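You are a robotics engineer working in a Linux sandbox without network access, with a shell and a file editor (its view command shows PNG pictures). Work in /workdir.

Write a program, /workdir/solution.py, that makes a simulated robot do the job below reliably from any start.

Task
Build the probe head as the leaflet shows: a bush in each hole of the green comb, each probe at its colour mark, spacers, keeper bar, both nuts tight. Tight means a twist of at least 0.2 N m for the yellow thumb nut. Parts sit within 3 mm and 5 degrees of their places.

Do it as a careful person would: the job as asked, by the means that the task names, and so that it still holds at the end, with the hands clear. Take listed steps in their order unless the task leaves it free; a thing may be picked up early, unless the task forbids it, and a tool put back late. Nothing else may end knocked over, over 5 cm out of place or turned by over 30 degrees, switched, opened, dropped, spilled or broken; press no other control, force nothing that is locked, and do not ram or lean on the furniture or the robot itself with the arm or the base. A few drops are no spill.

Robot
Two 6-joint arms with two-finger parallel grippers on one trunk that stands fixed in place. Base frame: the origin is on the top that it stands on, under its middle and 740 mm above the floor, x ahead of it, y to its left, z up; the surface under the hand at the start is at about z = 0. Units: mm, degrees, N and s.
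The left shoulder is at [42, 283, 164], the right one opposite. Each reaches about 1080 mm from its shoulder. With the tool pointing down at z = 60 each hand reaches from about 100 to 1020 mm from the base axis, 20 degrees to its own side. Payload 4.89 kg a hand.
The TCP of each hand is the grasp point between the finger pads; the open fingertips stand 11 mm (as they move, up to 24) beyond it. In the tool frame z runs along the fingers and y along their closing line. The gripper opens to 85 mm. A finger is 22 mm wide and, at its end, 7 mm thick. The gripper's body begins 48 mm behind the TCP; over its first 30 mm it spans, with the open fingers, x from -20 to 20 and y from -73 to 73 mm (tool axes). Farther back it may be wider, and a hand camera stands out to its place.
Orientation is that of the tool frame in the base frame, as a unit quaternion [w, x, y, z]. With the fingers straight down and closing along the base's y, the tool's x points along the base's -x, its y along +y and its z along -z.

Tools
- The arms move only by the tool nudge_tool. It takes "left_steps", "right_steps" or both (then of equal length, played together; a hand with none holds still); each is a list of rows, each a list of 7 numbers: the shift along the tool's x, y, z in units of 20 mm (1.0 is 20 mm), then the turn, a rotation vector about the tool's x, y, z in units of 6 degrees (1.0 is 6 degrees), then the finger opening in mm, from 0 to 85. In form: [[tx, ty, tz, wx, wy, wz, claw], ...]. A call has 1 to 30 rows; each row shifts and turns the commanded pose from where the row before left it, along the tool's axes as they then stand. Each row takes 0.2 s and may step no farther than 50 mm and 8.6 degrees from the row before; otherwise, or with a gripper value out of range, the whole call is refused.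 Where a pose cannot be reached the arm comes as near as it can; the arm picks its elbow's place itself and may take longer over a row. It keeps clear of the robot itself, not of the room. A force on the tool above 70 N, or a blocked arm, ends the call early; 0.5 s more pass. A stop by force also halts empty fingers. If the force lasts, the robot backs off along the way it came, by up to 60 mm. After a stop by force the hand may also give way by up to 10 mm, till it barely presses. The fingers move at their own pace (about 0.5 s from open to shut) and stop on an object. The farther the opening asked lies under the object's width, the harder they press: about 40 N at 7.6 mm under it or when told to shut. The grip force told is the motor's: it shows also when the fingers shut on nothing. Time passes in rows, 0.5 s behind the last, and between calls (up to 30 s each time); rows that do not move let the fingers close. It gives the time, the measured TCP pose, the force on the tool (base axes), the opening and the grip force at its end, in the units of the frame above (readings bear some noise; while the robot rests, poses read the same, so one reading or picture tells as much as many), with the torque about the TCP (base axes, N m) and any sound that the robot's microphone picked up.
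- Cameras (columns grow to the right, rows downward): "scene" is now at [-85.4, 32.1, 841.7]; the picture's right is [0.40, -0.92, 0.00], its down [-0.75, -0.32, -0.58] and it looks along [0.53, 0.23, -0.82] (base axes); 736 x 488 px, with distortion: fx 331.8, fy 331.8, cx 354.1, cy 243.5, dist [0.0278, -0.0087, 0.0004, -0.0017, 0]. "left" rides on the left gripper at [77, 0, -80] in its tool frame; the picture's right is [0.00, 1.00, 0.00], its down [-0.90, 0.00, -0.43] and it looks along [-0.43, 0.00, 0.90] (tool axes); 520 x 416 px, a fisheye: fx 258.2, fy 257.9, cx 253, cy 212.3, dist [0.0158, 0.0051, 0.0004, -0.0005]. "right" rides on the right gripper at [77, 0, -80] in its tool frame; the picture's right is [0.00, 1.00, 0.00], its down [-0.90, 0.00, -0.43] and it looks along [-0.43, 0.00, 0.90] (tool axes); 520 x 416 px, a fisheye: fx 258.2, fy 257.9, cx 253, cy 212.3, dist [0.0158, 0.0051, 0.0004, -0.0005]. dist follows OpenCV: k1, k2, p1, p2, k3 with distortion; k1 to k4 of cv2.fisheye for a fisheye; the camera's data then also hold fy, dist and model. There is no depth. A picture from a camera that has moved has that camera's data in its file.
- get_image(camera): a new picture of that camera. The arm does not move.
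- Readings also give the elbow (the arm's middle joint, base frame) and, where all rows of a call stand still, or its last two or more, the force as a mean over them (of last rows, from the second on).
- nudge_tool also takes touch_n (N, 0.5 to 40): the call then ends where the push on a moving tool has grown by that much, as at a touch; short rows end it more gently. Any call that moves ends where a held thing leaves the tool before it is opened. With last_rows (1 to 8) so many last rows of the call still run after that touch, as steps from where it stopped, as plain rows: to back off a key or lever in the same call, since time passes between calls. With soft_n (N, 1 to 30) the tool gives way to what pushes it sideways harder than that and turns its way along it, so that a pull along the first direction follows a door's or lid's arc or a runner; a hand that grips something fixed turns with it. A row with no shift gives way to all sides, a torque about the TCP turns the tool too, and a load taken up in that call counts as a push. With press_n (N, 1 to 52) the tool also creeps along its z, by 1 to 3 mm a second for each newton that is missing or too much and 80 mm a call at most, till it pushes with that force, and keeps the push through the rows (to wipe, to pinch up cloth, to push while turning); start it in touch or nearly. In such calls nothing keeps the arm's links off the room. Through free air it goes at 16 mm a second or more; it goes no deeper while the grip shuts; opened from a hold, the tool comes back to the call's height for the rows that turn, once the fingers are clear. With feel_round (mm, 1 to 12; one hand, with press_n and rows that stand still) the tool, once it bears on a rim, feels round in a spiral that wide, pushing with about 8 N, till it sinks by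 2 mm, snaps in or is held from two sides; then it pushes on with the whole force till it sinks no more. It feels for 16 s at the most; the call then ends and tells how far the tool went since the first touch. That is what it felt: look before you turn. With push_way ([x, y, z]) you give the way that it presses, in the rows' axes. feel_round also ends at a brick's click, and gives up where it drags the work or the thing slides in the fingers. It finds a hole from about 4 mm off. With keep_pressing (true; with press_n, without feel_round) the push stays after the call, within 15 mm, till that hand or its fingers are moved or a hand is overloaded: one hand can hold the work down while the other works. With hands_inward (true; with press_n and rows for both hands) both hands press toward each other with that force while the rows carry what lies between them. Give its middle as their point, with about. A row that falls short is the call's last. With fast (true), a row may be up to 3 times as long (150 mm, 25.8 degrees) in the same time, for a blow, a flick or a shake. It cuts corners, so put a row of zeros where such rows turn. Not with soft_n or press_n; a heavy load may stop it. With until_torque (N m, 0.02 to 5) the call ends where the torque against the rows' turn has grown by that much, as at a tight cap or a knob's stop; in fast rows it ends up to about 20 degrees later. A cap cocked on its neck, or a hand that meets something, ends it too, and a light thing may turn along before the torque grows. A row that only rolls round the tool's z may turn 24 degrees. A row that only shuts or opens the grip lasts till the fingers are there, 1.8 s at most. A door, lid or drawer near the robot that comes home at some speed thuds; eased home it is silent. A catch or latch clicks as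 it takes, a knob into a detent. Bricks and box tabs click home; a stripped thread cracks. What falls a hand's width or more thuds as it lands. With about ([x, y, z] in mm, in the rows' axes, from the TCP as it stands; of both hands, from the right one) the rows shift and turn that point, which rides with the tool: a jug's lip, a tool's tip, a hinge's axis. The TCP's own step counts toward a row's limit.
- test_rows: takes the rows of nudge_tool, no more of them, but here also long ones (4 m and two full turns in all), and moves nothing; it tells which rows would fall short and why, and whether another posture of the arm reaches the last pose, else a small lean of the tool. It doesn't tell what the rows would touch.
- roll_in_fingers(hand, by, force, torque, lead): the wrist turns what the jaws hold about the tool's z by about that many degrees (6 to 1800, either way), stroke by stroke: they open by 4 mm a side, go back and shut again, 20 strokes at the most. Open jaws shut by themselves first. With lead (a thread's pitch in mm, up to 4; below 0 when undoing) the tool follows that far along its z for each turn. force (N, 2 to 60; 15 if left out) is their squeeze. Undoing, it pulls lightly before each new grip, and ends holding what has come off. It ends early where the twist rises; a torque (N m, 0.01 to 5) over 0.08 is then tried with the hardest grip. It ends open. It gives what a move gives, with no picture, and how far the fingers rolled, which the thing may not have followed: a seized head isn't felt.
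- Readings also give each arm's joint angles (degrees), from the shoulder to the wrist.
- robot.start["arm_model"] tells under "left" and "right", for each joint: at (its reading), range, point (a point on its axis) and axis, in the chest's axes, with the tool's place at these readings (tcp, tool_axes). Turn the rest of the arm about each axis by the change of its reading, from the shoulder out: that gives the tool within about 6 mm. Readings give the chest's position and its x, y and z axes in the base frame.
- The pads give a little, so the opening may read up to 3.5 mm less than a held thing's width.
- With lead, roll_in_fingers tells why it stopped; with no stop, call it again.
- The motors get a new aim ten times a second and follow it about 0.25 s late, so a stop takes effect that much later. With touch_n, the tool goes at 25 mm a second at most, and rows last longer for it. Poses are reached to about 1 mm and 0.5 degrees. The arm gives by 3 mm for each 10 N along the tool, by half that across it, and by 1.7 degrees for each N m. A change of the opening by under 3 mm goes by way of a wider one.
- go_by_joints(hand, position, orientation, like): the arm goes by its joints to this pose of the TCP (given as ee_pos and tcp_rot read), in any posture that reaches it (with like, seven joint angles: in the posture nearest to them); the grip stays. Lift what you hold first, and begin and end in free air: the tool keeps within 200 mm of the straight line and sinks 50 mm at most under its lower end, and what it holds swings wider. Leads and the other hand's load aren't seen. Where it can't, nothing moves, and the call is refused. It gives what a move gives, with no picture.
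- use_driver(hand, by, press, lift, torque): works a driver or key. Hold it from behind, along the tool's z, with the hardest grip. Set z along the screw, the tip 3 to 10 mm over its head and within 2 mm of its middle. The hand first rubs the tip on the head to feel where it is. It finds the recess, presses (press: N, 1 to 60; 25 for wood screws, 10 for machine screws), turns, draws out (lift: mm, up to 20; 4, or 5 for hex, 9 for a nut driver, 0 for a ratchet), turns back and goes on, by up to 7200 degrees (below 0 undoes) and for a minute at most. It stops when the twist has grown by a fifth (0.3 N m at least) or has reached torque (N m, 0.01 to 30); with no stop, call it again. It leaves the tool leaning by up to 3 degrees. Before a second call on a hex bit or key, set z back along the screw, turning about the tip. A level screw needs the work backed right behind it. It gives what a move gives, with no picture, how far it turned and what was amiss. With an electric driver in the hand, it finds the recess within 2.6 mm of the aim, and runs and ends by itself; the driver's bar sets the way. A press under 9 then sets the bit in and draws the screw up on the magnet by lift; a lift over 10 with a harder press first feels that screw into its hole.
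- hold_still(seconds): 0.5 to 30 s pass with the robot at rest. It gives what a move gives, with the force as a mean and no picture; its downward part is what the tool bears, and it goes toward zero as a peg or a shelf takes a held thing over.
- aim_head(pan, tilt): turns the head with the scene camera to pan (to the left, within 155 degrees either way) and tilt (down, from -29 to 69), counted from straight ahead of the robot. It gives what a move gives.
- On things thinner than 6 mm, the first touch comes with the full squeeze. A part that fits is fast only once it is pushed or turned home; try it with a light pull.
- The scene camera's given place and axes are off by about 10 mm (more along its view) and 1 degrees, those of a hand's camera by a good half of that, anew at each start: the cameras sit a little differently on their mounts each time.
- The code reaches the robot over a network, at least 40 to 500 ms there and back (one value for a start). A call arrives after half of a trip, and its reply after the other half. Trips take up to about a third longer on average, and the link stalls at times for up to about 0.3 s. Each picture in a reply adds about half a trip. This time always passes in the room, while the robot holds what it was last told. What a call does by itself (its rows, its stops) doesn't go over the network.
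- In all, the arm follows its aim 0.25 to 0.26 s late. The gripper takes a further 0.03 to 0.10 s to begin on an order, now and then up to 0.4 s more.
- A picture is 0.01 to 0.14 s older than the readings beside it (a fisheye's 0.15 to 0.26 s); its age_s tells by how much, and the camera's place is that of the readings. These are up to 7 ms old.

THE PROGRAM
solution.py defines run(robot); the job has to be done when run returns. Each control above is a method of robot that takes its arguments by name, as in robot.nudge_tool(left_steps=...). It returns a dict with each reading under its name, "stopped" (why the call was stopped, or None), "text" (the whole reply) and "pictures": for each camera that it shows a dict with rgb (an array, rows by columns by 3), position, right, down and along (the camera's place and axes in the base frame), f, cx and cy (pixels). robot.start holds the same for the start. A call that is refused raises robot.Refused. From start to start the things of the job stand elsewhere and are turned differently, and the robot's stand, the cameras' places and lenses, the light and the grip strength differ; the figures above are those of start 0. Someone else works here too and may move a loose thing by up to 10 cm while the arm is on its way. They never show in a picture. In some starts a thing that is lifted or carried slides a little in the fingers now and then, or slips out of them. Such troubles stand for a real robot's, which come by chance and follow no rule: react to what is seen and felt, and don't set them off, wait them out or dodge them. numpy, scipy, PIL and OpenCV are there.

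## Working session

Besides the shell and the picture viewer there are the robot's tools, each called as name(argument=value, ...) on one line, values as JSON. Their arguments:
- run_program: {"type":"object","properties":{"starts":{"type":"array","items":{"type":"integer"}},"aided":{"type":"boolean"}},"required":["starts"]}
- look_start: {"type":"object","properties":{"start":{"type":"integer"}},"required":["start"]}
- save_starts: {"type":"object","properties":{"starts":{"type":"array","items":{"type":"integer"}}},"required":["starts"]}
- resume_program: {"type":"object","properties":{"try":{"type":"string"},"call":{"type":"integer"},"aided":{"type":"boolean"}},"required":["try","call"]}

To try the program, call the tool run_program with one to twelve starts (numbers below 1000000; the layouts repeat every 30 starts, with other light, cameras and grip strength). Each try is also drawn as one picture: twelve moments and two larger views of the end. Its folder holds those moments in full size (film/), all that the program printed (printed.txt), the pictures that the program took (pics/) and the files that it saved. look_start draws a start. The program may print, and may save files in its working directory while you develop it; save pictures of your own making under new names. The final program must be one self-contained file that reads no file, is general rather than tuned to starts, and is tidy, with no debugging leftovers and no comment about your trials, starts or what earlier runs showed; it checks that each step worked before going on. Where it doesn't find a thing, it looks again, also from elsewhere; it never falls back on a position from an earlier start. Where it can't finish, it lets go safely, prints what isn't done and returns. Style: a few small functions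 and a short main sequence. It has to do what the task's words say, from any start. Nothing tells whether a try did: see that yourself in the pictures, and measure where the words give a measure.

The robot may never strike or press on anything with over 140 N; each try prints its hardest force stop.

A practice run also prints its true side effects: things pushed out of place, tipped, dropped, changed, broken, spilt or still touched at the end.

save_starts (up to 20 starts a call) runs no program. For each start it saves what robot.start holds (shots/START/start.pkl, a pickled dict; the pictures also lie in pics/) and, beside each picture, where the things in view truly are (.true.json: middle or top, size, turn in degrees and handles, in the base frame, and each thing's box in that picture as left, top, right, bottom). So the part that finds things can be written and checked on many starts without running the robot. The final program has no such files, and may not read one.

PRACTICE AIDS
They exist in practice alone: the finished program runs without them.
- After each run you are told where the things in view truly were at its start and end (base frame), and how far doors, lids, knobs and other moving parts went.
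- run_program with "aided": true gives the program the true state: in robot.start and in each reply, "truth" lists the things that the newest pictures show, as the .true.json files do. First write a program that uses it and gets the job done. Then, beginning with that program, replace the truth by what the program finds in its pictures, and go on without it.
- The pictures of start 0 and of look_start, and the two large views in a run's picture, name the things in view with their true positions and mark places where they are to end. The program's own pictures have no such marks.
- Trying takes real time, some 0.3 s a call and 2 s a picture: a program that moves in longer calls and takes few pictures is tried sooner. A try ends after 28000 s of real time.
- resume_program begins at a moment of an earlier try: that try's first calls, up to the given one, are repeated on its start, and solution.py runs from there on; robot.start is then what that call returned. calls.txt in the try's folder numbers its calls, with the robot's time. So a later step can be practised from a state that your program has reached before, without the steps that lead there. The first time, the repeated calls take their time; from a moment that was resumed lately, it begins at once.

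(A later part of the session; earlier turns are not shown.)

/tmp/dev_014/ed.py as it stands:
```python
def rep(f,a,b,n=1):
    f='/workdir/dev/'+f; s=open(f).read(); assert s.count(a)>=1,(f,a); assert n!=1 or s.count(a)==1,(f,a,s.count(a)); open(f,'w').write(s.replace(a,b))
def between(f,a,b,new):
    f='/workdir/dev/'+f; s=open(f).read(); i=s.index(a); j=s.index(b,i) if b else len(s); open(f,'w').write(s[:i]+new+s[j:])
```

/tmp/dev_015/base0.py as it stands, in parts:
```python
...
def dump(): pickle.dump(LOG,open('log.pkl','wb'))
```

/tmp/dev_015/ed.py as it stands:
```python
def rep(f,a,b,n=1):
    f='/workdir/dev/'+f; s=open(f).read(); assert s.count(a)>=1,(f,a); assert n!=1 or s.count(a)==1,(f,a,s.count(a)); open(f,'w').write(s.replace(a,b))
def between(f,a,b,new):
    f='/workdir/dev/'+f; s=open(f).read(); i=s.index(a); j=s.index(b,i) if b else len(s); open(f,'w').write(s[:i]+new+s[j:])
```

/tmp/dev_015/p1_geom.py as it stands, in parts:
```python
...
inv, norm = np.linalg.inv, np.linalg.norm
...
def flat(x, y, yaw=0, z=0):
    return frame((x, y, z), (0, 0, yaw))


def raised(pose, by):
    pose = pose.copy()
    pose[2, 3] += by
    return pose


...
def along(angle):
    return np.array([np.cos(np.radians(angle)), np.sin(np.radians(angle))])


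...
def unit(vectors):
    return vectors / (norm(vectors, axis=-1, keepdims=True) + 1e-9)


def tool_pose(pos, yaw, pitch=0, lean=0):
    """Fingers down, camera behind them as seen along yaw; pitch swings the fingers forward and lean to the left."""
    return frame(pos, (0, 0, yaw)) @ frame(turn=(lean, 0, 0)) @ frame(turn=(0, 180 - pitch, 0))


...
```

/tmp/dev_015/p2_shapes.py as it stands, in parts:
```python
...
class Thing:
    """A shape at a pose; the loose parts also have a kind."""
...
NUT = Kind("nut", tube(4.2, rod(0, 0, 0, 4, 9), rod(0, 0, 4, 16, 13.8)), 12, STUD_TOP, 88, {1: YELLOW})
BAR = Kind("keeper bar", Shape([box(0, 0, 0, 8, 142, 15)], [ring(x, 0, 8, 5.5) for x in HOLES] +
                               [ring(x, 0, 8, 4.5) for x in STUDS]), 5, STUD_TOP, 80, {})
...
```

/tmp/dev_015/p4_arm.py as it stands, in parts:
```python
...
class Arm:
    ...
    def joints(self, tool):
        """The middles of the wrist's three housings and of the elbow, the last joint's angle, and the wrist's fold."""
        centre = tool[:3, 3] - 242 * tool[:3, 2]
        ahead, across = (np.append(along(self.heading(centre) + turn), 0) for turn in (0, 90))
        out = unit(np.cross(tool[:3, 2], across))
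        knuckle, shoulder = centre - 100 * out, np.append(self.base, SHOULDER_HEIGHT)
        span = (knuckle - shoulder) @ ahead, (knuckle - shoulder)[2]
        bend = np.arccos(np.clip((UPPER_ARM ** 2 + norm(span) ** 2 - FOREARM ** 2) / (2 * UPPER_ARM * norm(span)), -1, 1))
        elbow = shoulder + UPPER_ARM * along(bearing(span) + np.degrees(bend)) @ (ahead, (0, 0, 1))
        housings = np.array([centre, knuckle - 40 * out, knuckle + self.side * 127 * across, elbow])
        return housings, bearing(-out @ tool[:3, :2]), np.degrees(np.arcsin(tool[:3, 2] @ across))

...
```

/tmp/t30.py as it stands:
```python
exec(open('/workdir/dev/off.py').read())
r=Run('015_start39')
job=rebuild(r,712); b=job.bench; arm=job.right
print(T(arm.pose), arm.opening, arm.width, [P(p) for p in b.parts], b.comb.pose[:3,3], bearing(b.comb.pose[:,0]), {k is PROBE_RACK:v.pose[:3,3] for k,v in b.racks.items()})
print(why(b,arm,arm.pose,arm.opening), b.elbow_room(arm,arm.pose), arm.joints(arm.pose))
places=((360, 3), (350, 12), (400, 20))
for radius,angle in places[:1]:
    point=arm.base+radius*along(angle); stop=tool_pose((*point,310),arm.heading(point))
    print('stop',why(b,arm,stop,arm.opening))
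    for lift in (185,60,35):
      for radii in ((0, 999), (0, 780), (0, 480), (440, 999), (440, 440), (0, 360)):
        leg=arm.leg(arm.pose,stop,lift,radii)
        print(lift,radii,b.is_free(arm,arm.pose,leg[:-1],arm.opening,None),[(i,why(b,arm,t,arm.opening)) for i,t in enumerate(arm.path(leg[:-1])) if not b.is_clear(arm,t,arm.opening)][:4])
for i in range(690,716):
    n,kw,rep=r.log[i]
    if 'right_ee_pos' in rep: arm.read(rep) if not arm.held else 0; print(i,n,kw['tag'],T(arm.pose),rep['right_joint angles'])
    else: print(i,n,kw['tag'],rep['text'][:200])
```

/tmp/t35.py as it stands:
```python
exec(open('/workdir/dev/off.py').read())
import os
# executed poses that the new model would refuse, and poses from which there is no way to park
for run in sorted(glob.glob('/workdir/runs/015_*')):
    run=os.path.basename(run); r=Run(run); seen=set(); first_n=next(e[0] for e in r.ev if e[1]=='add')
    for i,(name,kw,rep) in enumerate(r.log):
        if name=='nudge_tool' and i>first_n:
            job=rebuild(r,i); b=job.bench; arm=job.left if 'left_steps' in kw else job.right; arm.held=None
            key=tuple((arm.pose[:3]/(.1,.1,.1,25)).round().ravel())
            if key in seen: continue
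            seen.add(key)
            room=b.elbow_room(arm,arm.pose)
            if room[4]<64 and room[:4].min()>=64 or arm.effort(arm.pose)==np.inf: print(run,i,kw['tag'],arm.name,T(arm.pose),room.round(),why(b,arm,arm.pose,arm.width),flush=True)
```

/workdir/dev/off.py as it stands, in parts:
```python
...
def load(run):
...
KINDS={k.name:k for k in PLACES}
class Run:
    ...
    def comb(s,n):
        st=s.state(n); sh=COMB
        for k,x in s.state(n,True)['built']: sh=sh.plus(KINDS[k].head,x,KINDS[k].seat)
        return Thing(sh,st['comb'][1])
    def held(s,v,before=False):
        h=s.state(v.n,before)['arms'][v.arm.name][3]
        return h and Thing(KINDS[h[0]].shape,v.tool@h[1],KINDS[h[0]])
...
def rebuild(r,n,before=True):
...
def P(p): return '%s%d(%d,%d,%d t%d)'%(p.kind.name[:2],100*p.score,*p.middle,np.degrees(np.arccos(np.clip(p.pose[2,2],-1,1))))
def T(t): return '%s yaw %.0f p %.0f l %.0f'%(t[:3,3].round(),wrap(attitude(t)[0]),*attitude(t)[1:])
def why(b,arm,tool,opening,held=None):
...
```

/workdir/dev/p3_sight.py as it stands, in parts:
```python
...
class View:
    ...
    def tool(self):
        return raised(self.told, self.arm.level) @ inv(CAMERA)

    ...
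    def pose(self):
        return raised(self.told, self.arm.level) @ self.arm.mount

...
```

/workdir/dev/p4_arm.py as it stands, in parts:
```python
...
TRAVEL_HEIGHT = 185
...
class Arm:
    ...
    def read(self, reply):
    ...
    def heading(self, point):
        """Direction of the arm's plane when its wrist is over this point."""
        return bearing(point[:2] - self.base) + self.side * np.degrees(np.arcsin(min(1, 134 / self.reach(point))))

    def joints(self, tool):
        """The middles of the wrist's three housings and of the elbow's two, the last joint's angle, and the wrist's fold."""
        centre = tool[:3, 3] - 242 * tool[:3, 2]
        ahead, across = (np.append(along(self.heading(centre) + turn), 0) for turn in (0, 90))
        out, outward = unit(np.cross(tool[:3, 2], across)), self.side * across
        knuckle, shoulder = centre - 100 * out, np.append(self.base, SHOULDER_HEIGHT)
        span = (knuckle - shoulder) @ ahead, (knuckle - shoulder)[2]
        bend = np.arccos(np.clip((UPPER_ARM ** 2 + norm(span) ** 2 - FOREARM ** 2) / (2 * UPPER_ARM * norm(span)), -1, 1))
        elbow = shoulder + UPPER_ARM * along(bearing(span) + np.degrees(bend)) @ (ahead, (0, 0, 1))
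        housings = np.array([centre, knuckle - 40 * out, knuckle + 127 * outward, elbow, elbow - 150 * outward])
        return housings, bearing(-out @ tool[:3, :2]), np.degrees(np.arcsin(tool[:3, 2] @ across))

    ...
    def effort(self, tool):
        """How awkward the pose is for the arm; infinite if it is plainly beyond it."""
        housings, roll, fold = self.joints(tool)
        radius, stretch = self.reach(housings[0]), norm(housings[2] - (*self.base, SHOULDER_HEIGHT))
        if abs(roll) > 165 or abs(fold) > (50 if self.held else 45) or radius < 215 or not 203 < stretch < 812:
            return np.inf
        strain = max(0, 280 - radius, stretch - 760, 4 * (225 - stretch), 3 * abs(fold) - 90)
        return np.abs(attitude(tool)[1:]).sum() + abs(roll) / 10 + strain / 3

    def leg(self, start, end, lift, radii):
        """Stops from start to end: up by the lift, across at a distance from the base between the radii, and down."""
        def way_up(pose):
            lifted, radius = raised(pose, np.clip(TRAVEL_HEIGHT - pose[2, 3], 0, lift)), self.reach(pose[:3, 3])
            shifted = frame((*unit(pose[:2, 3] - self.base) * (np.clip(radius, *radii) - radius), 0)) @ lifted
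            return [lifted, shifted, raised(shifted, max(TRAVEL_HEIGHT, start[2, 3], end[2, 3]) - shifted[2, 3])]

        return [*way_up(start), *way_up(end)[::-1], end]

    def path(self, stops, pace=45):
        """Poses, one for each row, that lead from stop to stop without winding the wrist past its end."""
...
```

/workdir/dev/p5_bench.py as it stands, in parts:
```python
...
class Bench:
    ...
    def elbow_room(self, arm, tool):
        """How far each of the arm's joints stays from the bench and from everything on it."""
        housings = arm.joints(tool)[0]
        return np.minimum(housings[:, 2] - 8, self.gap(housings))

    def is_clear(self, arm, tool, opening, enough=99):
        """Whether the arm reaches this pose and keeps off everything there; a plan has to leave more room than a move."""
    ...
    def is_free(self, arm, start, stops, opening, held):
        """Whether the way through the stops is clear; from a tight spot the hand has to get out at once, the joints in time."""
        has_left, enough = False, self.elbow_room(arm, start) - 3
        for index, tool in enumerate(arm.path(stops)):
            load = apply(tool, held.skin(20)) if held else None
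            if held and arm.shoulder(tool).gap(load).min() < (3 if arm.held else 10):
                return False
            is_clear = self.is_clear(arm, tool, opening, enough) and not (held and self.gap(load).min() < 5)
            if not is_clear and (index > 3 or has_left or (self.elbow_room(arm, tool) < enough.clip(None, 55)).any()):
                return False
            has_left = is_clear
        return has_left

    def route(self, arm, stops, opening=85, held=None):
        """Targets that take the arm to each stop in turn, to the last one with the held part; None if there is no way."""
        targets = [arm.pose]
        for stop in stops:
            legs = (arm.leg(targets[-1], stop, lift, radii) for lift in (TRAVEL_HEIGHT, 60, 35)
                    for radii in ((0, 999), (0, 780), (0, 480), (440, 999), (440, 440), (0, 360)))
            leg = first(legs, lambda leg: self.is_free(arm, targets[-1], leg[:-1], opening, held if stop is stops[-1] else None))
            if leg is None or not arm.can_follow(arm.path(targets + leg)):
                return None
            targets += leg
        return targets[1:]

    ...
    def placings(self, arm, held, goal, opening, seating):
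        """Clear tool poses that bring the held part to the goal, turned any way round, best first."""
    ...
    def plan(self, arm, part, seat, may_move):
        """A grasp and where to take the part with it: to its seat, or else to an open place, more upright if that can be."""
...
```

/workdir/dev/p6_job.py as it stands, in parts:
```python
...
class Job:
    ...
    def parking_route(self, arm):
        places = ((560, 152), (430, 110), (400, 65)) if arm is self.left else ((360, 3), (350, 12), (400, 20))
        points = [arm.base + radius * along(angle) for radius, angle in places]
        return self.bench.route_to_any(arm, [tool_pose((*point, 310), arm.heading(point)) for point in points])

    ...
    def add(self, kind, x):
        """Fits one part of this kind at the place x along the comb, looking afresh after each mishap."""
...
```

```bash
cd /workdir; cat > /tmp/e2.py <<'E'
exec(open('/workdir/dev/ed.py').read())
rep('p4_arm.py','''and of the elbow's two, the last''','''and of the elbow, the last''')
rep('p4_arm.py','''knuckle + 127 * outward, elbow, elbow - 150 * outward])''','''knuckle + self.side * 127 * across, elbow])''')
rep('p4_arm.py','''        out, outward = unit(np.cross(tool[:3, 2], across)), self.side * across
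''','''        out = unit(np.cross(tool[:3, 2], across))
''')
rep('p4_arm.py','''        if abs(roll) > 165 or abs(fold) > (50 if self.held else 45) or radius < 215 or not 203 < stretch < 812:
            return np.inf
        strain = max(0, 280 - radius, stretch - 760, 4 * (225 - stretch), 3 * abs(fold) - 90)
''','''        is_within_reach = radius > 215 and 152 < stretch < 812 and self.side * self.heading(housings[0]) > -90
        if not is_within_reach or abs(roll) > 165 or abs(fold) > (50 if self.held else 45):
            return np.inf
        strain = max(0, 280 - radius, stretch - 760, 5 * (175 - stretch), 3 * abs(fold) - 90)
''')
E
python /tmp/e2.py; sed -i 's/if room\[4\]<64 and room\[:4\].min()>=64 or arm.effort/if arm.shoulder(arm.pose).gap(apply(raised(arm.pose,2),hand_skin(round(arm.width)))).min()<2.2 or arm.effort/' /tmp/t35.py
OMP_NUM_THREADS=1 python /tmp/t35.py | cut -c1-220 | head -n 70;  OMP_NUM_THREADS=1 python /tmp/t30.py | grep "^185\|^60\|^35" | cut -c1-100
```

```text
015_start31 504 add/fetch/pick left [247. 494.  49.] yaw -90 p 10 l 1 [250. 271. 265. 113.] ['effort']
015_start31 572 add/fetch/pick left [249. 497.  90.] yaw 89 p -30 l 0 [261. 330. 310. 201.] ['shoulder-hand']
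015_start31 574 add/fetch/pick left [248. 496.  46.] yaw 89 p -30 l 2 [217. 286. 266. 250.] ['shoulder-hand']
015_start31 601 add/fetch/examine right [ 212. -342.   78.] yaw 5 p -20 l -0 [201. 252. 232. 297.] ['shoulder-hand']
015_start31 603 add/inspect right [ 212. -342.  113.] yaw 5 p -20 l -0 [213. 286. 231. 303.] ['shoulder-hand']
015_start31 854 add/fetch/examine right [ 215. -343.   76.] yaw 5 p -20 l -0 [198. 249. 231. 295.] ['shoulder-hand']
015_start36 804 add/survey right [ -89. -166.  198.] yaw 149 p -7 l -0 [126. 250. 193.  65.] ['effort']
015_start36 807 add/survey right [-124.  -66.  197.] yaw 167 p -7 l 0 [ 86. 170.  89. 182.] ['effort']
015_start36 810 add/survey right [ -72. -230.  176.] yaw 125 p -30 l -0 [123. 218. 147. 124.] ['effort']
015_start36 814 add/survey right [-122. -130.  196.] yaw 167 p -7 l 0 [124. 227. 148. 120.] ['effort']
015_start36 817 add/survey right [-120. -176.  193.] yaw 164 p -14 l -0 [169. 261. 167. 110.] ['effort']
015_start36 835 add/survey right [-82. 166. 179.] yaw 139 p -30 l 0 [236. 123. 128. 166.] ['effort']
015_start40 645 add/fetch/examine right [ 271. -400.  100.] yaw -3 p 0 l -0 [242. 241. 220. 250.] ['effort', 'shoulder-hand']
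015_start40 657 add/inspect right [ 273. -401.  134.] yaw -3 p 0 l -0 [269. 276. 219. 252.] ['effort']
015_start69 845 add/survey left [  0. 598. 197.] yaw 135 p -7 l 0 [400. 353. 348. 256.] ['effort']
185 (0, 999) False [(0, [('housing', 'prack', 3)]), (1, [('housing', 'prack', 3)]), (2, [('housing',
185 (0, 780) False [(0, [('housing', 'prack', 3)]), (1, [('housing', 'prack', 3)]), (2, [('housing',
185 (0, 480) False [(0, [('housing', 'prack', 3)]), (1, [('housing', 'prack', 3)]), (2, [('housing',
185 (440, 999) False [(0, [('housing', 'prack', 3)]), (2, [('housing', 'prack', 3)]), (3, [('housing
185 (440, 440) False [(0, [('housing', 'prack', 3)]), (2, [('housing', 'prack', 3)]), (3, [('housing
185 (0, 360) False [(0, [('housing', 'prack', 3)]), (1, [('housing', 'prack', 3)]), (2, [('housing',
60 (0, 999) False [(0, [('housing', 'prack', 3)]), (1, [('housing', 'prack', 3)]), (2, [('housing', 
60 (0, 780) False [(0, [('housing', 'prack', 3)]), (1, [('housing', 'prack', 3)]), (2, [('housing', 
60 (0, 480) False [(0, [('housing', 'prack', 3)]), (1, [('housing', 'prack', 3)]), (2, [('housing', 
60 (440, 999) False [(0, [('housing', 'prack', 3)]), (2, [('housing', 'prack', 3)]), (3, [('housing'
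60 (440, 440) False [(0, [('housing', 'prack', 3)]), (2, [('housing', 'prack', 3)]), (3, [('housing'
60 (0, 360) False [(0, [('housing', 'prack', 3)]), (1, [('housing', 'prack', 3)]), (2, [('housing', 
35 (0, 999) False [(0, [('housing', 'prack', 3)]), (1, [('housing', 'prack', 3)]), (2, [('housing', 
35 (0, 780) False [(0, [('housing', 'prack', 3)]), (1, [('housing', 'prack', 3)]), (2, [('housing', 
35 (0, 480) False [(0, [('housing', 'prack', 3)]), (1, [('housing', 'prack', 3)]), (2, [('housing', 
35 (440, 999) False [(0, [('housing', 'prack', 3)]), (2, [('housing', 'prack', 3)]), (3, [('housing'
35 (440, 440) False [(0, [('housing', 'prack', 3)]), (2, [('housing', 'prack', 3)]), (3, [('housing'
35 (0, 360) False [(0, [('housing', 'prack', 3)]), (1, [('housing', 'prack', 3)]), (2, [('housing', 
```

```bash
cd /workdir; cat > /tmp/t36.py <<'E'
exec(open('/workdir/dev/off.py').read())
import os,sys
rng=np.random.default_rng(int(sys.argv[1]))
def park_pose(job,arm):
    places = ((560, 152), (430, 110), (400, 65)) if arm is job.left else ((360, 3), (350, 12), (400, 20))
    points = [arm.base + radius * along(angle) for radius, angle in places]
    return next(t for t in [tool_pose((*point, 310), arm.heading(point)) for point in points] if job.bench.is_clear(arm,t,85))
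tot=stuck=0; cases=[]
for run in sorted(glob.glob('/workdir/runs/015_*')):
    run=os.path.basename(run); r=Run(run); n=[e[0] for e in r.ev if e[1]=='add'][14]
    job=rebuild(r,n+1); b=job.bench
    for arm in (job.right,job.right,job.left):
        home=park_pose(job,arm); k=0; arm.held=None; arm.opening=85
        while k<12:
            pos=(rng.uniform(-50,480),rng.uniform(-400,300) if arm is job.right else rng.uniform(-200,700),rng.uniform(28,120))
            tool=tool_pose(pos,rng.uniform(-180,180),rng.uniform(-70,45)); arm.pose=home
            if not b.is_clear(arm,tool,35) or not b.route(arm,[tool],35): continue
            k+=1; arm.pose=tool
            for step in range(4):
                tools=[raised(arm.pose,lift) for lift in np.linspace(np.clip(185-arm.pose[2,3],0,35+25*step),0,9)]
                arm.pose=max(tools,key=lambda t:min(45,*b.elbow_room(arm,t))); tot+=1
                if not job.parking_route(arm):
                    stuck+=1; print(run,arm.name,step,T(arm.pose),why(b,arm,arm.pose,85),b.elbow_room(arm,arm.pose).round(),flush=True); cases.append((run,n+1,arm.name,arm.pose))
print(tot,stuck); pickle.dump(cases,open(f'/tmp/stuck{sys.argv[1]}.pkl','wb'))
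E
(OMP_NUM_THREADS=1 timeout 550 python /tmp/t36.py 1 > /tmp/o1 &  OMP_NUM_THREADS=1 timeout 550 python /tmp/t36.py 2 > /tmp/o2; wait); cut -c1-200 /tmp/o1 | tail -n 40; cut -c1-200 /tmp/o2 | tail -n 30
```

```text
015_start39 right 1 [153. -79. 142.] yaw -176 p -20 l 0 [('housing', 'prack', 3)] [ 91. 169. 207.  47.]
015_start39 right 2 [153. -79. 142.] yaw -176 p -20 l 0 [('housing', 'prack', 3)] [ 91. 169. 207.  47.]
015_start39 right 3 [153. -79. 142.] yaw -176 p -20 l 0 [('housing', 'prack', 3)] [ 91. 169. 207.  47.]
015_start39 right 1 [152. -91. 153.] yaw 139 p -18 l 0 [] [ 94. 137. 231.  70.]
015_start41 right 1 [ 201. -116.  171.] yaw 124 p -10 l 0 [('housing', 'prack', 3)] [183. 177. 255.  54.]
1728 5
015_start38 right 1 [ 149. -166.  126.] yaw -95 p 3 l 0 [('housing', 'prack', 3)] [194. 214. 272.  58.]
015_start38 right 2 [ 149. -166.  163.] yaw -95 p 3 l 0 [('housing', 'prack', 3)] [194. 216. 291.  45.]
015_start38 right 3 [ 149. -166.  163.] yaw -95 p 3 l 0 [('housing', 'prack', 3)] [194. 216. 291.  45.]
015_start39 right 1 [ 240. -203.  157.] yaw 28 p 9 l 0 [('housing', 'prack', 3)] [241. 219. 196.  57.]
015_start69 right 0 [ 191. -137.   82.] yaw -19 p 2 l 0 [] [164. 177. 222.  69.]
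015_start69 right 1 [ 191. -137.  119.] yaw -19 p 2 l 0 [('housing', 'prack', 3)] [201. 198. 259.  46.]
015_start69 right 2 [ 191. -137.  119.] yaw -19 p 2 l 0 [('housing', 'prack', 3)] [201. 198. 259.  46.]
015_start69 right 3 [ 191. -137.  119.] yaw -19 p 2 l 0 [('housing', 'prack', 3)] [201. 198. 259.  46.]
015_start75 right 1 [ 302. -199.  130.] yaw 103 p -3 l 0 [('housing', 'prack', 3)] [251. 227. 180.  52.]
015_start75 right 2 [ 302. -199.  157.] yaw 103 p -3 l 0 [('housing', 'prack', 3)] [259. 240. 180.  46.]
015_start75 right 3 [ 302. -199.  161.] yaw 103 p -3 l 0 [('housing', 'prack', 3)] [262. 243. 180.  46.]
1728 11
```

```bash
cd /workdir; cat > /tmp/t37.py <<'E'
exec(open('/workdir/dev/off.py').read())
cases=pickle.load(open('/tmp/stuck1.pkl','rb'))+pickle.load(open('/tmp/stuck2.pkl','rb'))
r=Run('015_start39'); cases.append(('015_start39',712,'right',rebuild(r,712).right.pose))
seen=set()
for run,n,name,pose in cases:
    if T(pose) in seen: continue
    seen.add(T(pose)); job=rebuild(Run(run),n); b=job.bench; arm=getattr(job,name); arm.pose=pose; arm.held=None; arm.opening=85
    ok=[]
    for pi,(radius,angle) in enumerate(((360, 3), (350, 12), (400, 20))):
      point=arm.base+radius*along(angle); stop=tool_pose((*point,310),arm.heading(point))
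      if not b.is_clear(arm,stop,85): ok.append('x'); continue
      for lift in (185,35,0):
        for radii in ((0,999),(440,999),(480,999),(520,999),(560,999)):
            leg=arm.leg(pose,stop,lift,radii)
            if b.is_free(arm,pose,leg[:-1],85,None): ok.append((pi,lift,radii[0]))
            elif (lift,radii[0],pi)==(0,440,0): print('    ',[(i,why(b,arm,t,85),round(b.elbow_room(arm,t)[3]),t[:3,3].round().tolist()) for i,t in enumerate(arm.path(leg[:-1])) if not b.is_clear(arm,t,85)][:9])
    print(run,T(pose),ok)
E
OMP_NUM_THREADS=1 python /tmp/t37.py | cut -c1-600
```

```text
015_start39 [153. -79. 142.] yaw -176 p -20 l 0 [(0, 0, 440), (0, 0, 480), (0, 0, 520), (0, 0, 560), (1, 0, 440), (1, 0, 480), (1, 0, 520), (1, 0, 560), (2, 0, 440), (2, 0, 480), (2, 0, 520), (2, 0, 560)]
015_start39 [152. -91. 153.] yaw 139 p -18 l 0 [(0, 0, 440), (0, 0, 480), (0, 0, 520), (0, 0, 560), (1, 0, 440), (1, 0, 480), (1, 0, 520), (1, 0, 560), (2, 0, 440), (2, 0, 480), (2, 0, 520), (2, 0, 560)]
015_start41 [ 201. -116.  171.] yaw 124 p -10 l 0 [(0, 0, 440), (0, 0, 480), (0, 0, 520), (0, 0, 560), (1, 0, 440), (1, 0, 480), (1, 0, 520), (1, 0, 560), (2, 0, 440), (2, 0, 480), (2, 0, 520), (2, 0, 560)]
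015_start38 [ 149. -166.  126.] yaw -95 p 3 l 0 [(0, 0, 440), (0, 0, 480), (0, 0, 520), (0, 0, 560), (1, 0, 440), (1, 0, 480), (1, 0, 520), (1, 0, 560), (2, 0, 440), (2, 0, 480), (2, 0, 520), (2, 0, 560)]
015_start38 [ 149. -166.  163.] yaw -95 p 3 l 0 [(0, 0, 440), (0, 0, 480), (0, 0, 520), (0, 0, 560), (1, 0, 440), (1, 0, 480), (1, 0, 520), (1, 0, 560), (2, 0, 440), (2, 0, 480), (2, 0, 520), (2, 0, 560)]
015_start39 [ 240. -203.  157.] yaw 28 p 9 l 0 [(0, 0, 440), (0, 0, 480), (0, 0, 520), (0, 0, 560), (1, 0, 440), (1, 0, 480), (1, 0, 520), (1, 0, 560), (2, 0, 440), (2, 0, 480), (2, 0, 520), (2, 0, 560)]
015_start69 [ 191. -137.   82.] yaw -19 p 2 l 0 [(0, 0, 440), (0, 0, 480), (0, 0, 520), (0, 0, 560), (1, 0, 440), (1, 0, 480), (1, 0, 520), (1, 0, 560), (2, 0, 440), (2, 0, 480), (2, 0, 520), (2, 0, 560)]
015_start69 [ 191. -137.  119.] yaw -19 p 2 l 0 [(0, 0, 440), (0, 0, 480), (0, 0, 520), (0, 0, 560), (1, 0, 440), (1, 0, 480), (1, 0, 520), (1, 0, 560), (2, 0, 440), (2, 0, 480), (2, 0, 520), (2, 0, 560)]
015_start75 [ 302. -199.  130.] yaw 103 p -3 l 0 ['x', (1, 0, 440), (1, 0, 480), (1, 0, 520), (1, 0, 560), (2, 0, 440), (2, 0, 480), (2, 0, 520), (2, 0, 560)]
015_start75 [ 302. -199.  157.] yaw 103 p -3 l 0 ['x', (1, 0, 440), (1, 0, 480), (1, 0, 520), (1, 0, 560), (2, 0, 440), (2, 0, 480), (2, 0, 520), (2, 0, 560)]
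015_start75 [ 302. -199.  161.] yaw 103 p -3 l 0 ['x', (1, 0, 440), (1, 0, 480), (1, 0, 520), (1, 0, 560), (2, 0, 440), (2, 0, 480), (2, 0, 520), (2, 0, 560)]
     [(0, [('housing', 'prack', 3)], 46, [161.0, -28.0, 181.0]), (2, [('housing', 'prack', 3)], 48, [170.0, 6.0, 224.0]), (3, [('housing', 'prack', 3)], 21, [170.0, 6.0, 267.0]), (4, [('housing', 'prack', 3)], 3, [170.0, 6.0, 310.0]), (5, [('housing', 'prack', 3)], 12, [210.0, -7.0, 310.0]), (6, [('housing', 'prack', 3)], 25, [250.0, -23.0, 310.0]), (7, [('housing', 'prack', 3)], 39, [288.0, -43.0, 310.0]), (8, [('housing', 'prack', 3)], 55, [323.0, -67.0, 310.0])]
015_start39 [161. -28. 181.] yaw 45 p 39 l -0 [(0, 0, 480), (0, 0, 520), (0, 0, 560), (1, 0, 480), (1, 0, 520), (1, 0, 560), (2, 0, 480), (2, 0, 520), (2, 0, 560)]
```

```bash
cd /workdir; cat > /tmp/e3.py <<'E'
exec(open('/workdir/dev/ed.py').read())
rep('p4_arm.py','def way_up(pose):','def way_up(pose, lift):')
rep('p4_arm.py','[*way_up(start), *way_up(end)[::-1], end]','[*way_up(start, lift), *way_up(end, max(lift, 35))[::-1], end]')
rep('p5_bench.py','''for lift in (TRAVEL_HEIGHT, 60, 35)
                    for radii in ((0, 999), (0, 780), (0, 480), (440, 999), (440, 440), (0, 360)))''','''for lift in (TRAVEL_HEIGHT, 60, 35, 0)
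                    for radii in ((0, 999), (0, 780), (0, 480), (440, 999), (440, 440), (0, 360), (520, 999)))''')
rep('p5_bench.py','''            if not is_clear and (index > 3 or has_left or (self.elbow_room(arm, tool) < enough.clip(None, 55)).any()):
                return False
''','''            is_leaving = index < 4 and not has_left and tool[2, 3] > TRAVEL_HEIGHT - 30
            if not is_clear and not (is_leaving and (self.elbow_room(arm, tool) > enough.clip(None, 55)).all()):
                return False
''')
E
python /tmp/e3.py
(OMP_NUM_THREADS=1 timeout 560 python /tmp/t36.py 1 > /tmp/o1 &  OMP_NUM_THREADS=1 timeout 560 python /tmp/t36.py 3 > /tmp/o2; wait); cut -c1-200 /tmp/o1 | tail -n 20; cut -c1-200 /tmp/o2 | tail -n 20
```

```text
1728 0
1728 0
```

```bash
cd /workdir; cat > /tmp/t38.py <<'E'
exec(open('/workdir/dev/off.py').read())
import os,sys
# re-plan the fetches of the bar and the nuts, with both arms
for run in sorted(glob.glob('/workdir/runs/015_*'))[int(sys.argv[1])::2]:
    run=os.path.basename(run); r=Run(run); seen=set()
    for k,e in enumerate(r.ev):
        if e[1]=='fetch' and e[2]=='in':
            st=e[3]; nxt=r.ev[k+1][3]
            gone=[p for p in st['parts'] if not any(np.allclose(p[1],q[1]) for q in nxt['parts'])]
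            if not gone: continue
            kind=KINDS[gone[0][0]]; part=Thing(kind.shape,gone[0][1],kind)
            key=(kind.name,tuple((part.middle/20).round()),part.is_upright)
            if kind not in (BAR,NUT) or key in seen: continue
            seen.add(key)
            job=rebuild(r,e[0]+1,True); b=job.bench; b.parts=[p for p in b.parts if norm(p.middle-part.middle)>2]
            x=[s for s in st['steps'] if s not in st['built']][0][1]; seat=b.comb.pose@flat(x,0,0,kind.seat)
            for arm in (job.left,job.right):
                arm.held=None; arm.pose=tool_pose((300,arm.side*100,250),arm.heading(np.array([300,arm.side*100])))
                t=time.time(); n0=job.robot.tests; pl=b.plan(arm,part,seat,True)
                pp=pl and next(b.placings(arm,pl[0].held(pl[0].tool),pl[1],pl[0].opening,pl[1] is seat))
                print(run[4:],P(part),arm.name,pl and (T(pl[0].tool),'seat' if pl[1] is seat else 'rest %.0f'%pl[1][2,2],T(pp)),'%.1fs'%(time.time()-t),flush=True)
E
(OMP_NUM_THREADS=1 timeout 560 python /tmp/t38.py 0 > /tmp/o1 &  OMP_NUM_THREADS=1 timeout 560 python /tmp/t38.py 1 > /tmp/o2; wait); cat /tmp/o1 /tmp/o2 | sed 's/  */ /g' | cut -c1-170
```

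```text
start31 ke0(248,454,22 t1) left ('[248. 457. 47.] yaw -90 p 20 l 0', 'seat', '[241. 66. 108.] yaw -9 p 20 l 0') 0.9s
start31 ke0(248,454,22 t1) right ('[248. 452. 46.] yaw 90 p 10 l 0', 'seat', '[241. 66. 107.] yaw -9 p 10 l 0') 0.2s
start31 ke0(247,456,24 t7) left ('[247. 458. 48.] yaw -91 p 20 l 0', 'seat', '[240. 65. 108.] yaw -8 p 20 l 0') 0.5s
start31 ke0(247,456,24 t7) right ('[247. 453. 47.] yaw 89 p 10 l 0', 'seat', '[239. 65. 107.] yaw -8 p 10 l 0') 0.1s
start31 nu0(212,-342,18 t0) left ('[ 213. -343. 38.] yaw -73 p 0 l 0', 'seat', '[117. 84. 118.] yaw -9 p -0 l 0') 0.1s
start31 nu0(212,-342,18 t0) right ('[ 218. -341. 41.] yaw 17 p -20 l 0', 'rest 1', '[114. -16. 32.] yaw 45 p -20 l 0') 0.4s
start31 nu0(224,-252,18 t0) left ('[ 225. -253. 38.] yaw -69 p 0 l 0', 'seat', '[117. 86. 118.] yaw -9 p -0 l 0') 0.1s
start31 nu0(224,-252,18 t0) right ('[ 228. -251. 40.] yaw 21 p -10 l 0', 'rest 1', '[112. -18. 32.] yaw 45 p -10 l 0') 0.7s
start31 nu0(110,-19,9 t0) left ('[113. -19. 32.] yaw -162 p 10 l 0', 'rest 1', '[113. -58. 32.] yaw -150 p 10 l 0') 0.9s
start31 nu0(110,-19,9 t0) right ('[112. -23. 32.] yaw 123 p 10 l 0', 'rest 1', '[112. -23. 32.] yaw 120 p 10 l 0') 0.7s
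start31 nu0(109,-17,9 t0) left ('[112. -16. 31.] yaw -158 p 10 l 0', 'rest 1', '[113. -58. 32.] yaw -150 p 10 l 0') 0.6s
start31 nu0(109,-17,9 t0) right ('[111. -20. 31.] yaw 127 p 10 l 0', 'rest 1', '[112. -23. 32.] yaw 120 p 10 l 0') 0.6s
start31 nu0(110,-18,10 t0) left ('[114. -17. 32.] yaw -161 p 10 l 0', 'rest 1', '[113. -58. 32.] yaw -150 p 10 l 0') 0.6s
start31 nu0(110,-18,10 t0) right ('[112. -21. 32.] yaw 124 p 10 l 0', 'rest 1', '[112. -23. 32.] yaw 120 p 10 l 0') 0.6s
start31 nu0(110,-59,10 t0) left ('[110. -60. 30.] yaw -156 p 0 l 0', 'seat', '[117. 84. 118.] yaw -9 p -0 l 0') 0.2s
start31 nu0(110,-59,10 t0) right ('[110. -60. 30.] yaw 24 p 0 l 0', 'seat', '[117. 84. 118.] yaw -9 p -0 l 0') 0.1s
start36 ke0(198,454,23 t1) left ('[198. 567. 46.] yaw 90 p -15 l 0', 'rest 1', '[323. 20. 26.] yaw 0 p -15 l 0') 0.6s
start36 ke0(198,454,23 t1) right ('[198. 454. 45.] yaw 90 p 0 l 0', 'seat', '[222. 130. 106.] yaw -9 p -0 l -0') 0.5s
start39 ke0(298,555,23 t2) left ('[299. 555. 45.] yaw 90 p 0 l 0', 'seat', '[239. 203. 106.] yaw 44 p 0 l 0') 0.1s
start39 ke0(298,555,23 t2) right ('[299. 551. 47.] yaw -90 p -30 l 0', 'seat', '[242. 206. 108.] yaw 44 p -30 l -0') 0.2s
start39 nu0(147,-203,9 t0) left ('[ 148. -204. 30.] yaw -63 p 0 l 0', 'seat', '[146. 114. 118.] yaw -136 p -0 l 0') 0.2s
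start39 nu0(147,-203,9 t0) right ('[ 152. -202. 32.] yaw 27 p -20 l 0', 'rest 1', '[153. -16. 32.] yaw 60 p -20 l 0') 18.9s
start39 nu0(147,-204,10 t0) left ('[ 148. -204. 30.] yaw -62 p 0 l 0', 'seat', '[146. 114. 118.] yaw -136 p -0 l 0') 0.2s
start39 nu0(147,-204,10 t0) right ('[ 152. -202. 33.] yaw 28 p -20 l 0', 'rest 1', '[153. -16. 32.] yaw 60 p -20 l 0') 18.5s
start39 nu0(150,-20,10 t0) left ('[150. -20. 30.] yaw -59 p 0 l 0', 'seat', '[147. 115. 118.] yaw -136 p -0 l 0') 0.2s
start39 nu0(150,-20,10 t0) right ('[150. -20. 30.] yaw 61 p 0 l 0', 'seat', '[147. 115. 118.] yaw 44 p -0 l 0') 0.2s
start39 nu0(280,-266,9 t0) left ('[ 281. -270. 31.] yaw -79 p -10 l 0', 'rest 1', '[ 171. -203. 32.] yaw -75 p -10 l 0') 1.2s
start39 nu0(280,-266,9 t0) right ('[ 281. -260. 32.] yaw 86 p -30 l 0', 'rest 1', '[173. -15. 32.] yaw 60 p -30 l 0') 1.4s
start41 ke0(289,549,22 t1) left ('[289. 549. 44.] yaw 88 p 0 l 0', 'seat', '[271. 146. 106.] yaw -12 p -0 l -0') 0.2s
start41 ke0(289,549,22 t1) right ('[289. 545. 47.] yaw -92 p -30 l 0', 'seat', '[276. 145. 108.] yaw -12 p -30 l -0') 0.3s
start41 nu0(275,-219,18 t0) left ('[ 275. -219. 39.] yaw -63 p 0 l 0', 'seat', '[147. 172. 118.] yaw -12 p -0 l 0') 0.2s
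start41 nu0(275,-219,18 t0) right ('[ 275. -219. 39.] yaw 27 p 0 l 0', 'seat', '[147. 172. 118.] yaw -12 p -0 l 0') 0.2s
start41 nu0(268,-266,10 t0) left ('[ 268. -266. 31.] yaw -105 p 0 l 0', 'seat', '[398. 121. 118.] yaw -12 p -0 l 0') 0.3s
start41 nu0(268,-266,10 t0) right ('[ 268. -266. 31.] yaw -105 p 0 l 0', 'seat', '[398. 121. 118.] yaw -12 p -0 l 0') 0.5s
start41 nu0(169,36,9 t0) left ('[170. 36. 30.] yaw -52 p 0 l 0', 'seat', '[397. 121. 118.] yaw -12 p -0 l 0') 0.2s
start41 nu0(169,36,9 t0) right ('[170. 36. 30.] yaw 53 p 0 l 0', 'seat', '[397. 121. 118.] yaw -12 p -0 l 0') 0.2s
start47 ke0(298,555,22 t2) left ('[298. 555. 44.] yaw 90 p 0 l 0', 'seat', '[264. 179. 106.] yaw 10 p -0 l 0') 0.2s
start47 ke0(298,555,22 t2) right ('[298. 551. 46.] yaw -90 p -30 l 0', 'seat', '[268. 180. 108.] yaw 10 p -30 l 0') 0.3s
start47 nu0(265,-186,18 t0) left ('[ 265. -186. 39.] yaw -61 p 0 l 0', 'seat', '[390. 200. 118.] yaw 9 p 0 l 0') 0.2s
start47 nu0(265,-186,18 t0) right ('[ 265. -186. 39.] yaw 29 p 0 l 0', 'seat', '[390. 200. 118.] yaw 9 p 0 l 0') 0.2s
start47 nu0(242,-124,13 t91) left ('[ 244. -125. 32.] yaw -8 p -10 l 0', 'rest 0', '[ 170. -120. 32.] yaw -60 p -12 l 0') 0.2s
start47 nu0(242,-124,13 t91) right ('[ 234. -123. 33.] yaw -8 p 30 l 0', 'rest 1', '[187. -10. 18.] yaw 30 p -62 l 0') 0.6s
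start47 nu0(170,-20,10 t0) left ('[170. -20. 30.] yaw -65 p 0 l 0', 'seat', '[137. 158. 118.] yaw 9 p 0 l 0') 0.2s
start47 nu0(170,-20,10 t0) right ('[170. -20. 30.] yaw 55 p 0 l 0', 'seat', '[137. 158. 118.] yaw 9 p 0 l 0') 0.2s
start69 ke0(298,556,22 t2) left ('[298. 556. 44.] yaw 90 p 0 l 0', 'seat', '[238. 203. 106.] yaw 43 p -0 l 0') 0.2s
start69 ke0(298,556,22 t2) right ('[298. 552. 47.] yaw -90 p -30 l 0', 'seat', '[241. 206. 108.] yaw 43 p -30 l 0') 0.3s
start69 ke0(252,334,9 t3) left None 10.5s
start69 ke0(252,334,9 t3) right ('[219. 321. 31.] yaw 22 p 0 l 0', 'seat', '[212. 179. 106.] yaw 43 p -0 l -0') 0.1s
start69 ke0(252,333,11 t32) left None 8.9s
start69 ke0(252,333,11 t32) right ('[219. 322. 29.] yaw 22 p -2 l 0', 'rest 1', '[168. -51. 21.] yaw 120 p -2 l 0') 0.8s
start32 ke0(298,554,22 t1) left ('[299. 557. 46.] yaw 90 p -10 l 0', 'seat', '[328. 194. 107.] yaw -5 p -10 l 0') 1.3s
start32 ke0(298,554,22 t1) right ('[299. 550. 47.] yaw -90 p -30 l 0', 'seat', '[329. 194. 108.] yaw -5 p -30 l 0') 0.2s
start32 nu0(172,-197,10 t0) left ('[ 173. -197. 30.] yaw -73 p 0 l 0', 'seat', '[198. 205. 118.] yaw -5 p 0 l 0') 0.2s
start32 nu0(172,-197,10 t0) right ('[ 176. -196. 32.] yaw 32 p -10 l 0', 'rest 1', '[172. -17. 32.] yaw 60 p -10 l 0') 35.6s
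start32 nu0(140,-110,10 t0) left ('[ 141. -110. 31.] yaw -72 p 0 l 0', 'seat', '[198. 206. 118.] yaw -5 p 0 l 0') 0.2s
start32 nu0(140,-110,10 t0) right ('[ 141. -110. 31.] yaw 48 p 0 l 0', 'seat', '[198. 206. 118.] yaw -5 p 0 l 0') 0.8s
start32 nu0(170,-19,10 t0) left ('[170. -20. 30.] yaw -65 p 0 l 0', 'seat', '[453. 182. 118.] yaw -5 p 0 l 0') 0.2s
start32 nu0(170,-19,10 t0) right ('[170. -20. 30.] yaw 55 p 0 l 0', 'seat', '[453. 182. 118.] yaw -5 p 0 l 0') 0.1s
start38 ke0(297,504,22 t1) left ('[298. 507. 46.] yaw 90 p -10 l 0', 'seat', '[244. 133. 107.] yaw -13 p -10 l 0') 0.2s
start38 ke0(297,504,22 t1) right ('[298. 503. 47.] yaw 90 p 20 l 0', 'seat', '[240. 134. 108.] yaw -13 p 20 l -0') 0.2s
start38 nu0(235,-264,10 t0) left ('[ 236. -265. 30.] yaw -11 p 0 l 0', 'seat', '[367. 107. 118.] yaw -13 p 0 l 0') 0.2s
start38 nu0(235,-264,10 t0) right ('[ 239. -265. 32.] yaw 4 p -10 l 0', 'rest 1', '[172. -17. 32.] yaw 60 p -10 l 0') 0.6s
start38 nu0(236,-265,9 t0) left ('[ 237. -265. 30.] yaw -4 p 0 l 0', 'seat', '[367. 107. 118.] yaw -13 p 0 l 0') 0.2s
start38 nu0(236,-265,9 t0) right ('[ 240. -264. 32.] yaw 11 p -10 l 0', 'rest 1', '[172. -17. 32.] yaw 60 p -10 l 0') 0.7s
start38 nu0(170,-20,10 t0) left ('[170. -20. 30.] yaw -53 p 0 l 0', 'seat', '[367. 107. 118.] yaw -13 p 0 l 0') 0.2s
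start38 nu0(170,-20,10 t0) right ('[170. -20. 30.] yaw 52 p 0 l 0', 'seat', '[367. 107. 118.] yaw -13 p 0 l 0') 0.1s
start38 nu0(247,-187,9 t0) left ('[ 244. -186. 32.] yaw -11 p 10 l 0', 'rest 1', '[ 168. -177. 32.] yaw -60 p 10 l 0') 1.2s
start38 nu0(247,-187,9 t0) right ('[ 244. -186. 32.] yaw -11 p 10 l 0', 'rest 1', '[168. -23. 32.] yaw 60 p 10 l 0') 1.3s
start40 ke0(297,455,23 t1) left ('[298. 458. 46.] yaw 90 p -10 l 0', 'seat', '[248. 154. 107.] yaw 31 p -10 l 0') 0.3s
start40 ke0(297,455,23 t1) right ('[298. 453. 46.] yaw 90 p 10 l 0', 'seat', '[244. 151. 107.] yaw 31 p 10 l -0') 0.2s
start40 nu0(247,-242,11 t0) left ('[ 245. -241. 33.] yaw -31 p 10 l 0', 'rest 1', '[ 169. -197. 32.] yaw -75 p 10 l 0') 1.3s
start40 nu0(247,-242,11 t0) right ('[ 254. -243. 33.] yaw -1 p -30 l 0', 'rest 1', '[194. -36. 32.] yaw 45 p -30 l 0') 1.2s
start40 nu0(190,-40,10 t0) left ('[190. -40. 30.] yaw -55 p 0 l 0', 'seat', '[356. 220. 118.] yaw 31 p 0 l 0') 0.2s
start40 nu0(190,-40,10 t0) right ('[190. -40. 30.] yaw 50 p 0 l 0', 'seat', '[356. 220. 118.] yaw 31 p 0 l 0') 0.2s
start40 nu0(276,-402,9 t0) left ('[ 277. -402. 30.] yaw -68 p 0 l 0', 'seat', '[137. 86. 118.] yaw 31 p 0 l 0') 0.2s
start40 nu0(276,-402,9 t0) right ('[ 281. -399. 32.] yaw 37 p -20 l 0', 'rest 1', '[194. -36. 32.] yaw 45 p -20 l 0') 0.9s
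start40 nu0(277,-401,10 t0) left ('[ 277. -402. 30.] yaw -69 p 0 l 0', 'seat', '[137. 85. 118.] yaw 32 p 0 l 0') 0.2s
start40 nu0(277,-401,10 t0) right ('[ 281. -399. 32.] yaw 36 p -20 l 0', 'rest 1', '[194. -36. 32.] yaw 45 p -20 l 0') 0.8s
start45 ke0(291,609,23 t1) left ('[291. 609. 45.] yaw 93 p 0 l 0', 'seat', '[315. 265. 106.] yaw 60 p 0 l -0') 0.2s
start45 ke0(291,609,23 t1) right ('[295. 536. 47.] yaw 93 p 20 l 0', 'seat', '[278. 201. 108.] yaw 60 p 20 l -0') 0.9s
start45 nu0(182,-99,10 t0) left ('[ 182. -100. 30.] yaw -58 p 0 l 0', 'seat', '[378. 377. 118.] yaw 60 p -0 l -0') 0.2s
start45 nu0(182,-99,10 t0) right ('[ 182. -100. 30.] yaw 32 p 0 l 0', 'seat', '[378. 377. 118.] yaw 60 p -0 l -0') 1.8s
start45 nu0(246,-48,10 t0) left ('[243. -47. 32.] yaw -21 p 10 l 0', 'rest 1', '[168. 3. 32.] yaw -60 p 10 l 0') 0.9s
start45 nu0(246,-48,10 t0) right ('[243. -49. 32.] yaw 9 p 10 l 0', 'rest 1', '[168. -3. 32.] yaw 60 p 10 l 0') 1.2s
start45 nu0(170,39,10 t0) left ('[170. 40. 30.] yaw -60 p 0 l 0', 'seat', '[379. 376. 118.] yaw 60 p -0 l -0') 0.2s
start45 nu0(170,39,10 t0) right ('[170. 40. 30.] yaw 60 p 0 l 0', 'seat', '[379. 376. 118.] yaw 60 p -0 l -0') 0.2s
start6 ke0(197,454,22 t1) left ('[198. 567. 45.] yaw 90 p -15 l 0', 'rest 1', '[323. 20. 26.] yaw 0 p -15 l 0') 1.1s
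start6 ke0(197,454,22 t1) right ('[198. 454. 44.] yaw 90 p 0 l 0', 'seat', '[222. 130. 106.] yaw -9 p -0 l -0') 0.9s
start6 ke0(130,-20,4 t0) left ('[130. -20. 26.] yaw -150 p 0 l 0', 'seat', '[222. 133. 106.] yaw -9 p -0 l 0') 0.2s
start6 ke0(130,-20,4 t0) right ('[132. -19. 28.] yaw 30 p -20 l 0', 'seat', '[224. 133. 108.] yaw -9 p -20 l -0') 2.7s
start6 nu0(239,-325,17 t0) left ('[ 239. -326. 38.] yaw -68 p 0 l 0', 'seat', '[ 97. 150. 118.] yaw -9 p -0 l 0') 0.3s
start6 nu0(239,-325,17 t0) right ('[ 244. -327. 40.] yaw -8 p -20 l 0', 'rest 1', '[133. 24. 32.] yaw 60 p -20 l 0') 0.8s
start6 nu0(167,-250,18 t0) left ('[ 168. -250. 38.] yaw -74 p 0 l 0', 'seat', '[ 96. 153. 118.] yaw -9 p -0 l 0') 0.2s
start6 nu0(167,-250,18 t0) right ('[ 172. -247. 40.] yaw 31 p -20 l 0', 'rest 1', '[133. 24. 32.] yaw 60 p -20 l 0') 0.8s
start6 nu0(130,19,10 t0) left ('[130. 20. 30.] yaw -43 p 0 l 0', 'seat', '[ 96. 150. 118.] yaw -9 p -0 l 0') 0.2s
start6 nu0(130,19,10 t0) right ('[130. 20. 30.] yaw 62 p 0 l 0', 'rest 1', '[130. 20. 30.] yaw 60 p 0 l 0') 1.5s
start6 nu0(130,19,10 t0) left ('[131. 19. 31.] yaw -47 p 0 l 0', 'seat', '[ 96. 151. 118.] yaw -9 p -0 l 0') 0.2s
start6 nu0(130,19,10 t0) right ('[131. 19. 31.] yaw 58 p 0 l 0', 'rest 1', '[130. 20. 30.] yaw 60 p -0 l 0') 1.6s
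start6 nu0(210,20,10 t0) left ('[210. 20. 30.] yaw -50 p 0 l 0', 'seat', '[ 96. 150. 118.] yaw -9 p -0 l 0') 0.2s
start6 nu0(210,20,10 t0) right ('[210. 20. 30.] yaw 55 p 0 l 0', 'rest 1', '[210. 20. 30.] yaw 60 p 0 l 0') 1.9s
start75 ke0(292,608,22 t1) left ('[293. 609. 44.] yaw 93 p 0 l 0', 'seat', '[314. 265. 106.] yaw 60 p 0 l -0') 0.2s
start75 ke0(292,608,22 t1) right ('[297. 535. 47.] yaw 93 p 20 l 0', 'seat', '[277. 201. 108.] yaw 60 p 20 l -0') 0.5s
start75 nu0(182,-100,10 t0) left ('[ 182. -101. 30.] yaw -61 p 0 l 0', 'seat', '[380. 376. 118.] yaw 60 p 0 l 0') 0.2s
start75 nu0(182,-100,10 t0) right ('[ 182. -101. 30.] yaw 29 p 0 l 0', 'seat', '[380. 376. 118.] yaw 60 p 0 l 0') 2.8s
start75 nu0(245,-49,10 t0) left ('[243. -48. 32.] yaw -23 p 10 l 0', 'rest 1', '[168. 3. 32.] yaw -60 p 10 l 0') 0.8s
start75 nu0(245,-49,10 t0) right ('[242. -50. 32.] yaw 22 p 10 l 0', 'rest 1', '[168. -3. 32.] yaw 60 p 10 l 0') 1.1s
start75 nu0(169,0,9 t0) left ('[170. -0. 30.] yaw -57 p 0 l 0', 'seat', '[380. 375. 118.] yaw 60 p 0 l 0') 0.2s
start75 nu0(169,0,9 t0) right ('[170. -0. 30.] yaw 63 p 0 l 0', 'seat', '[380. 375. 118.] yaw 60 p 0 l 0') 0.2s
```

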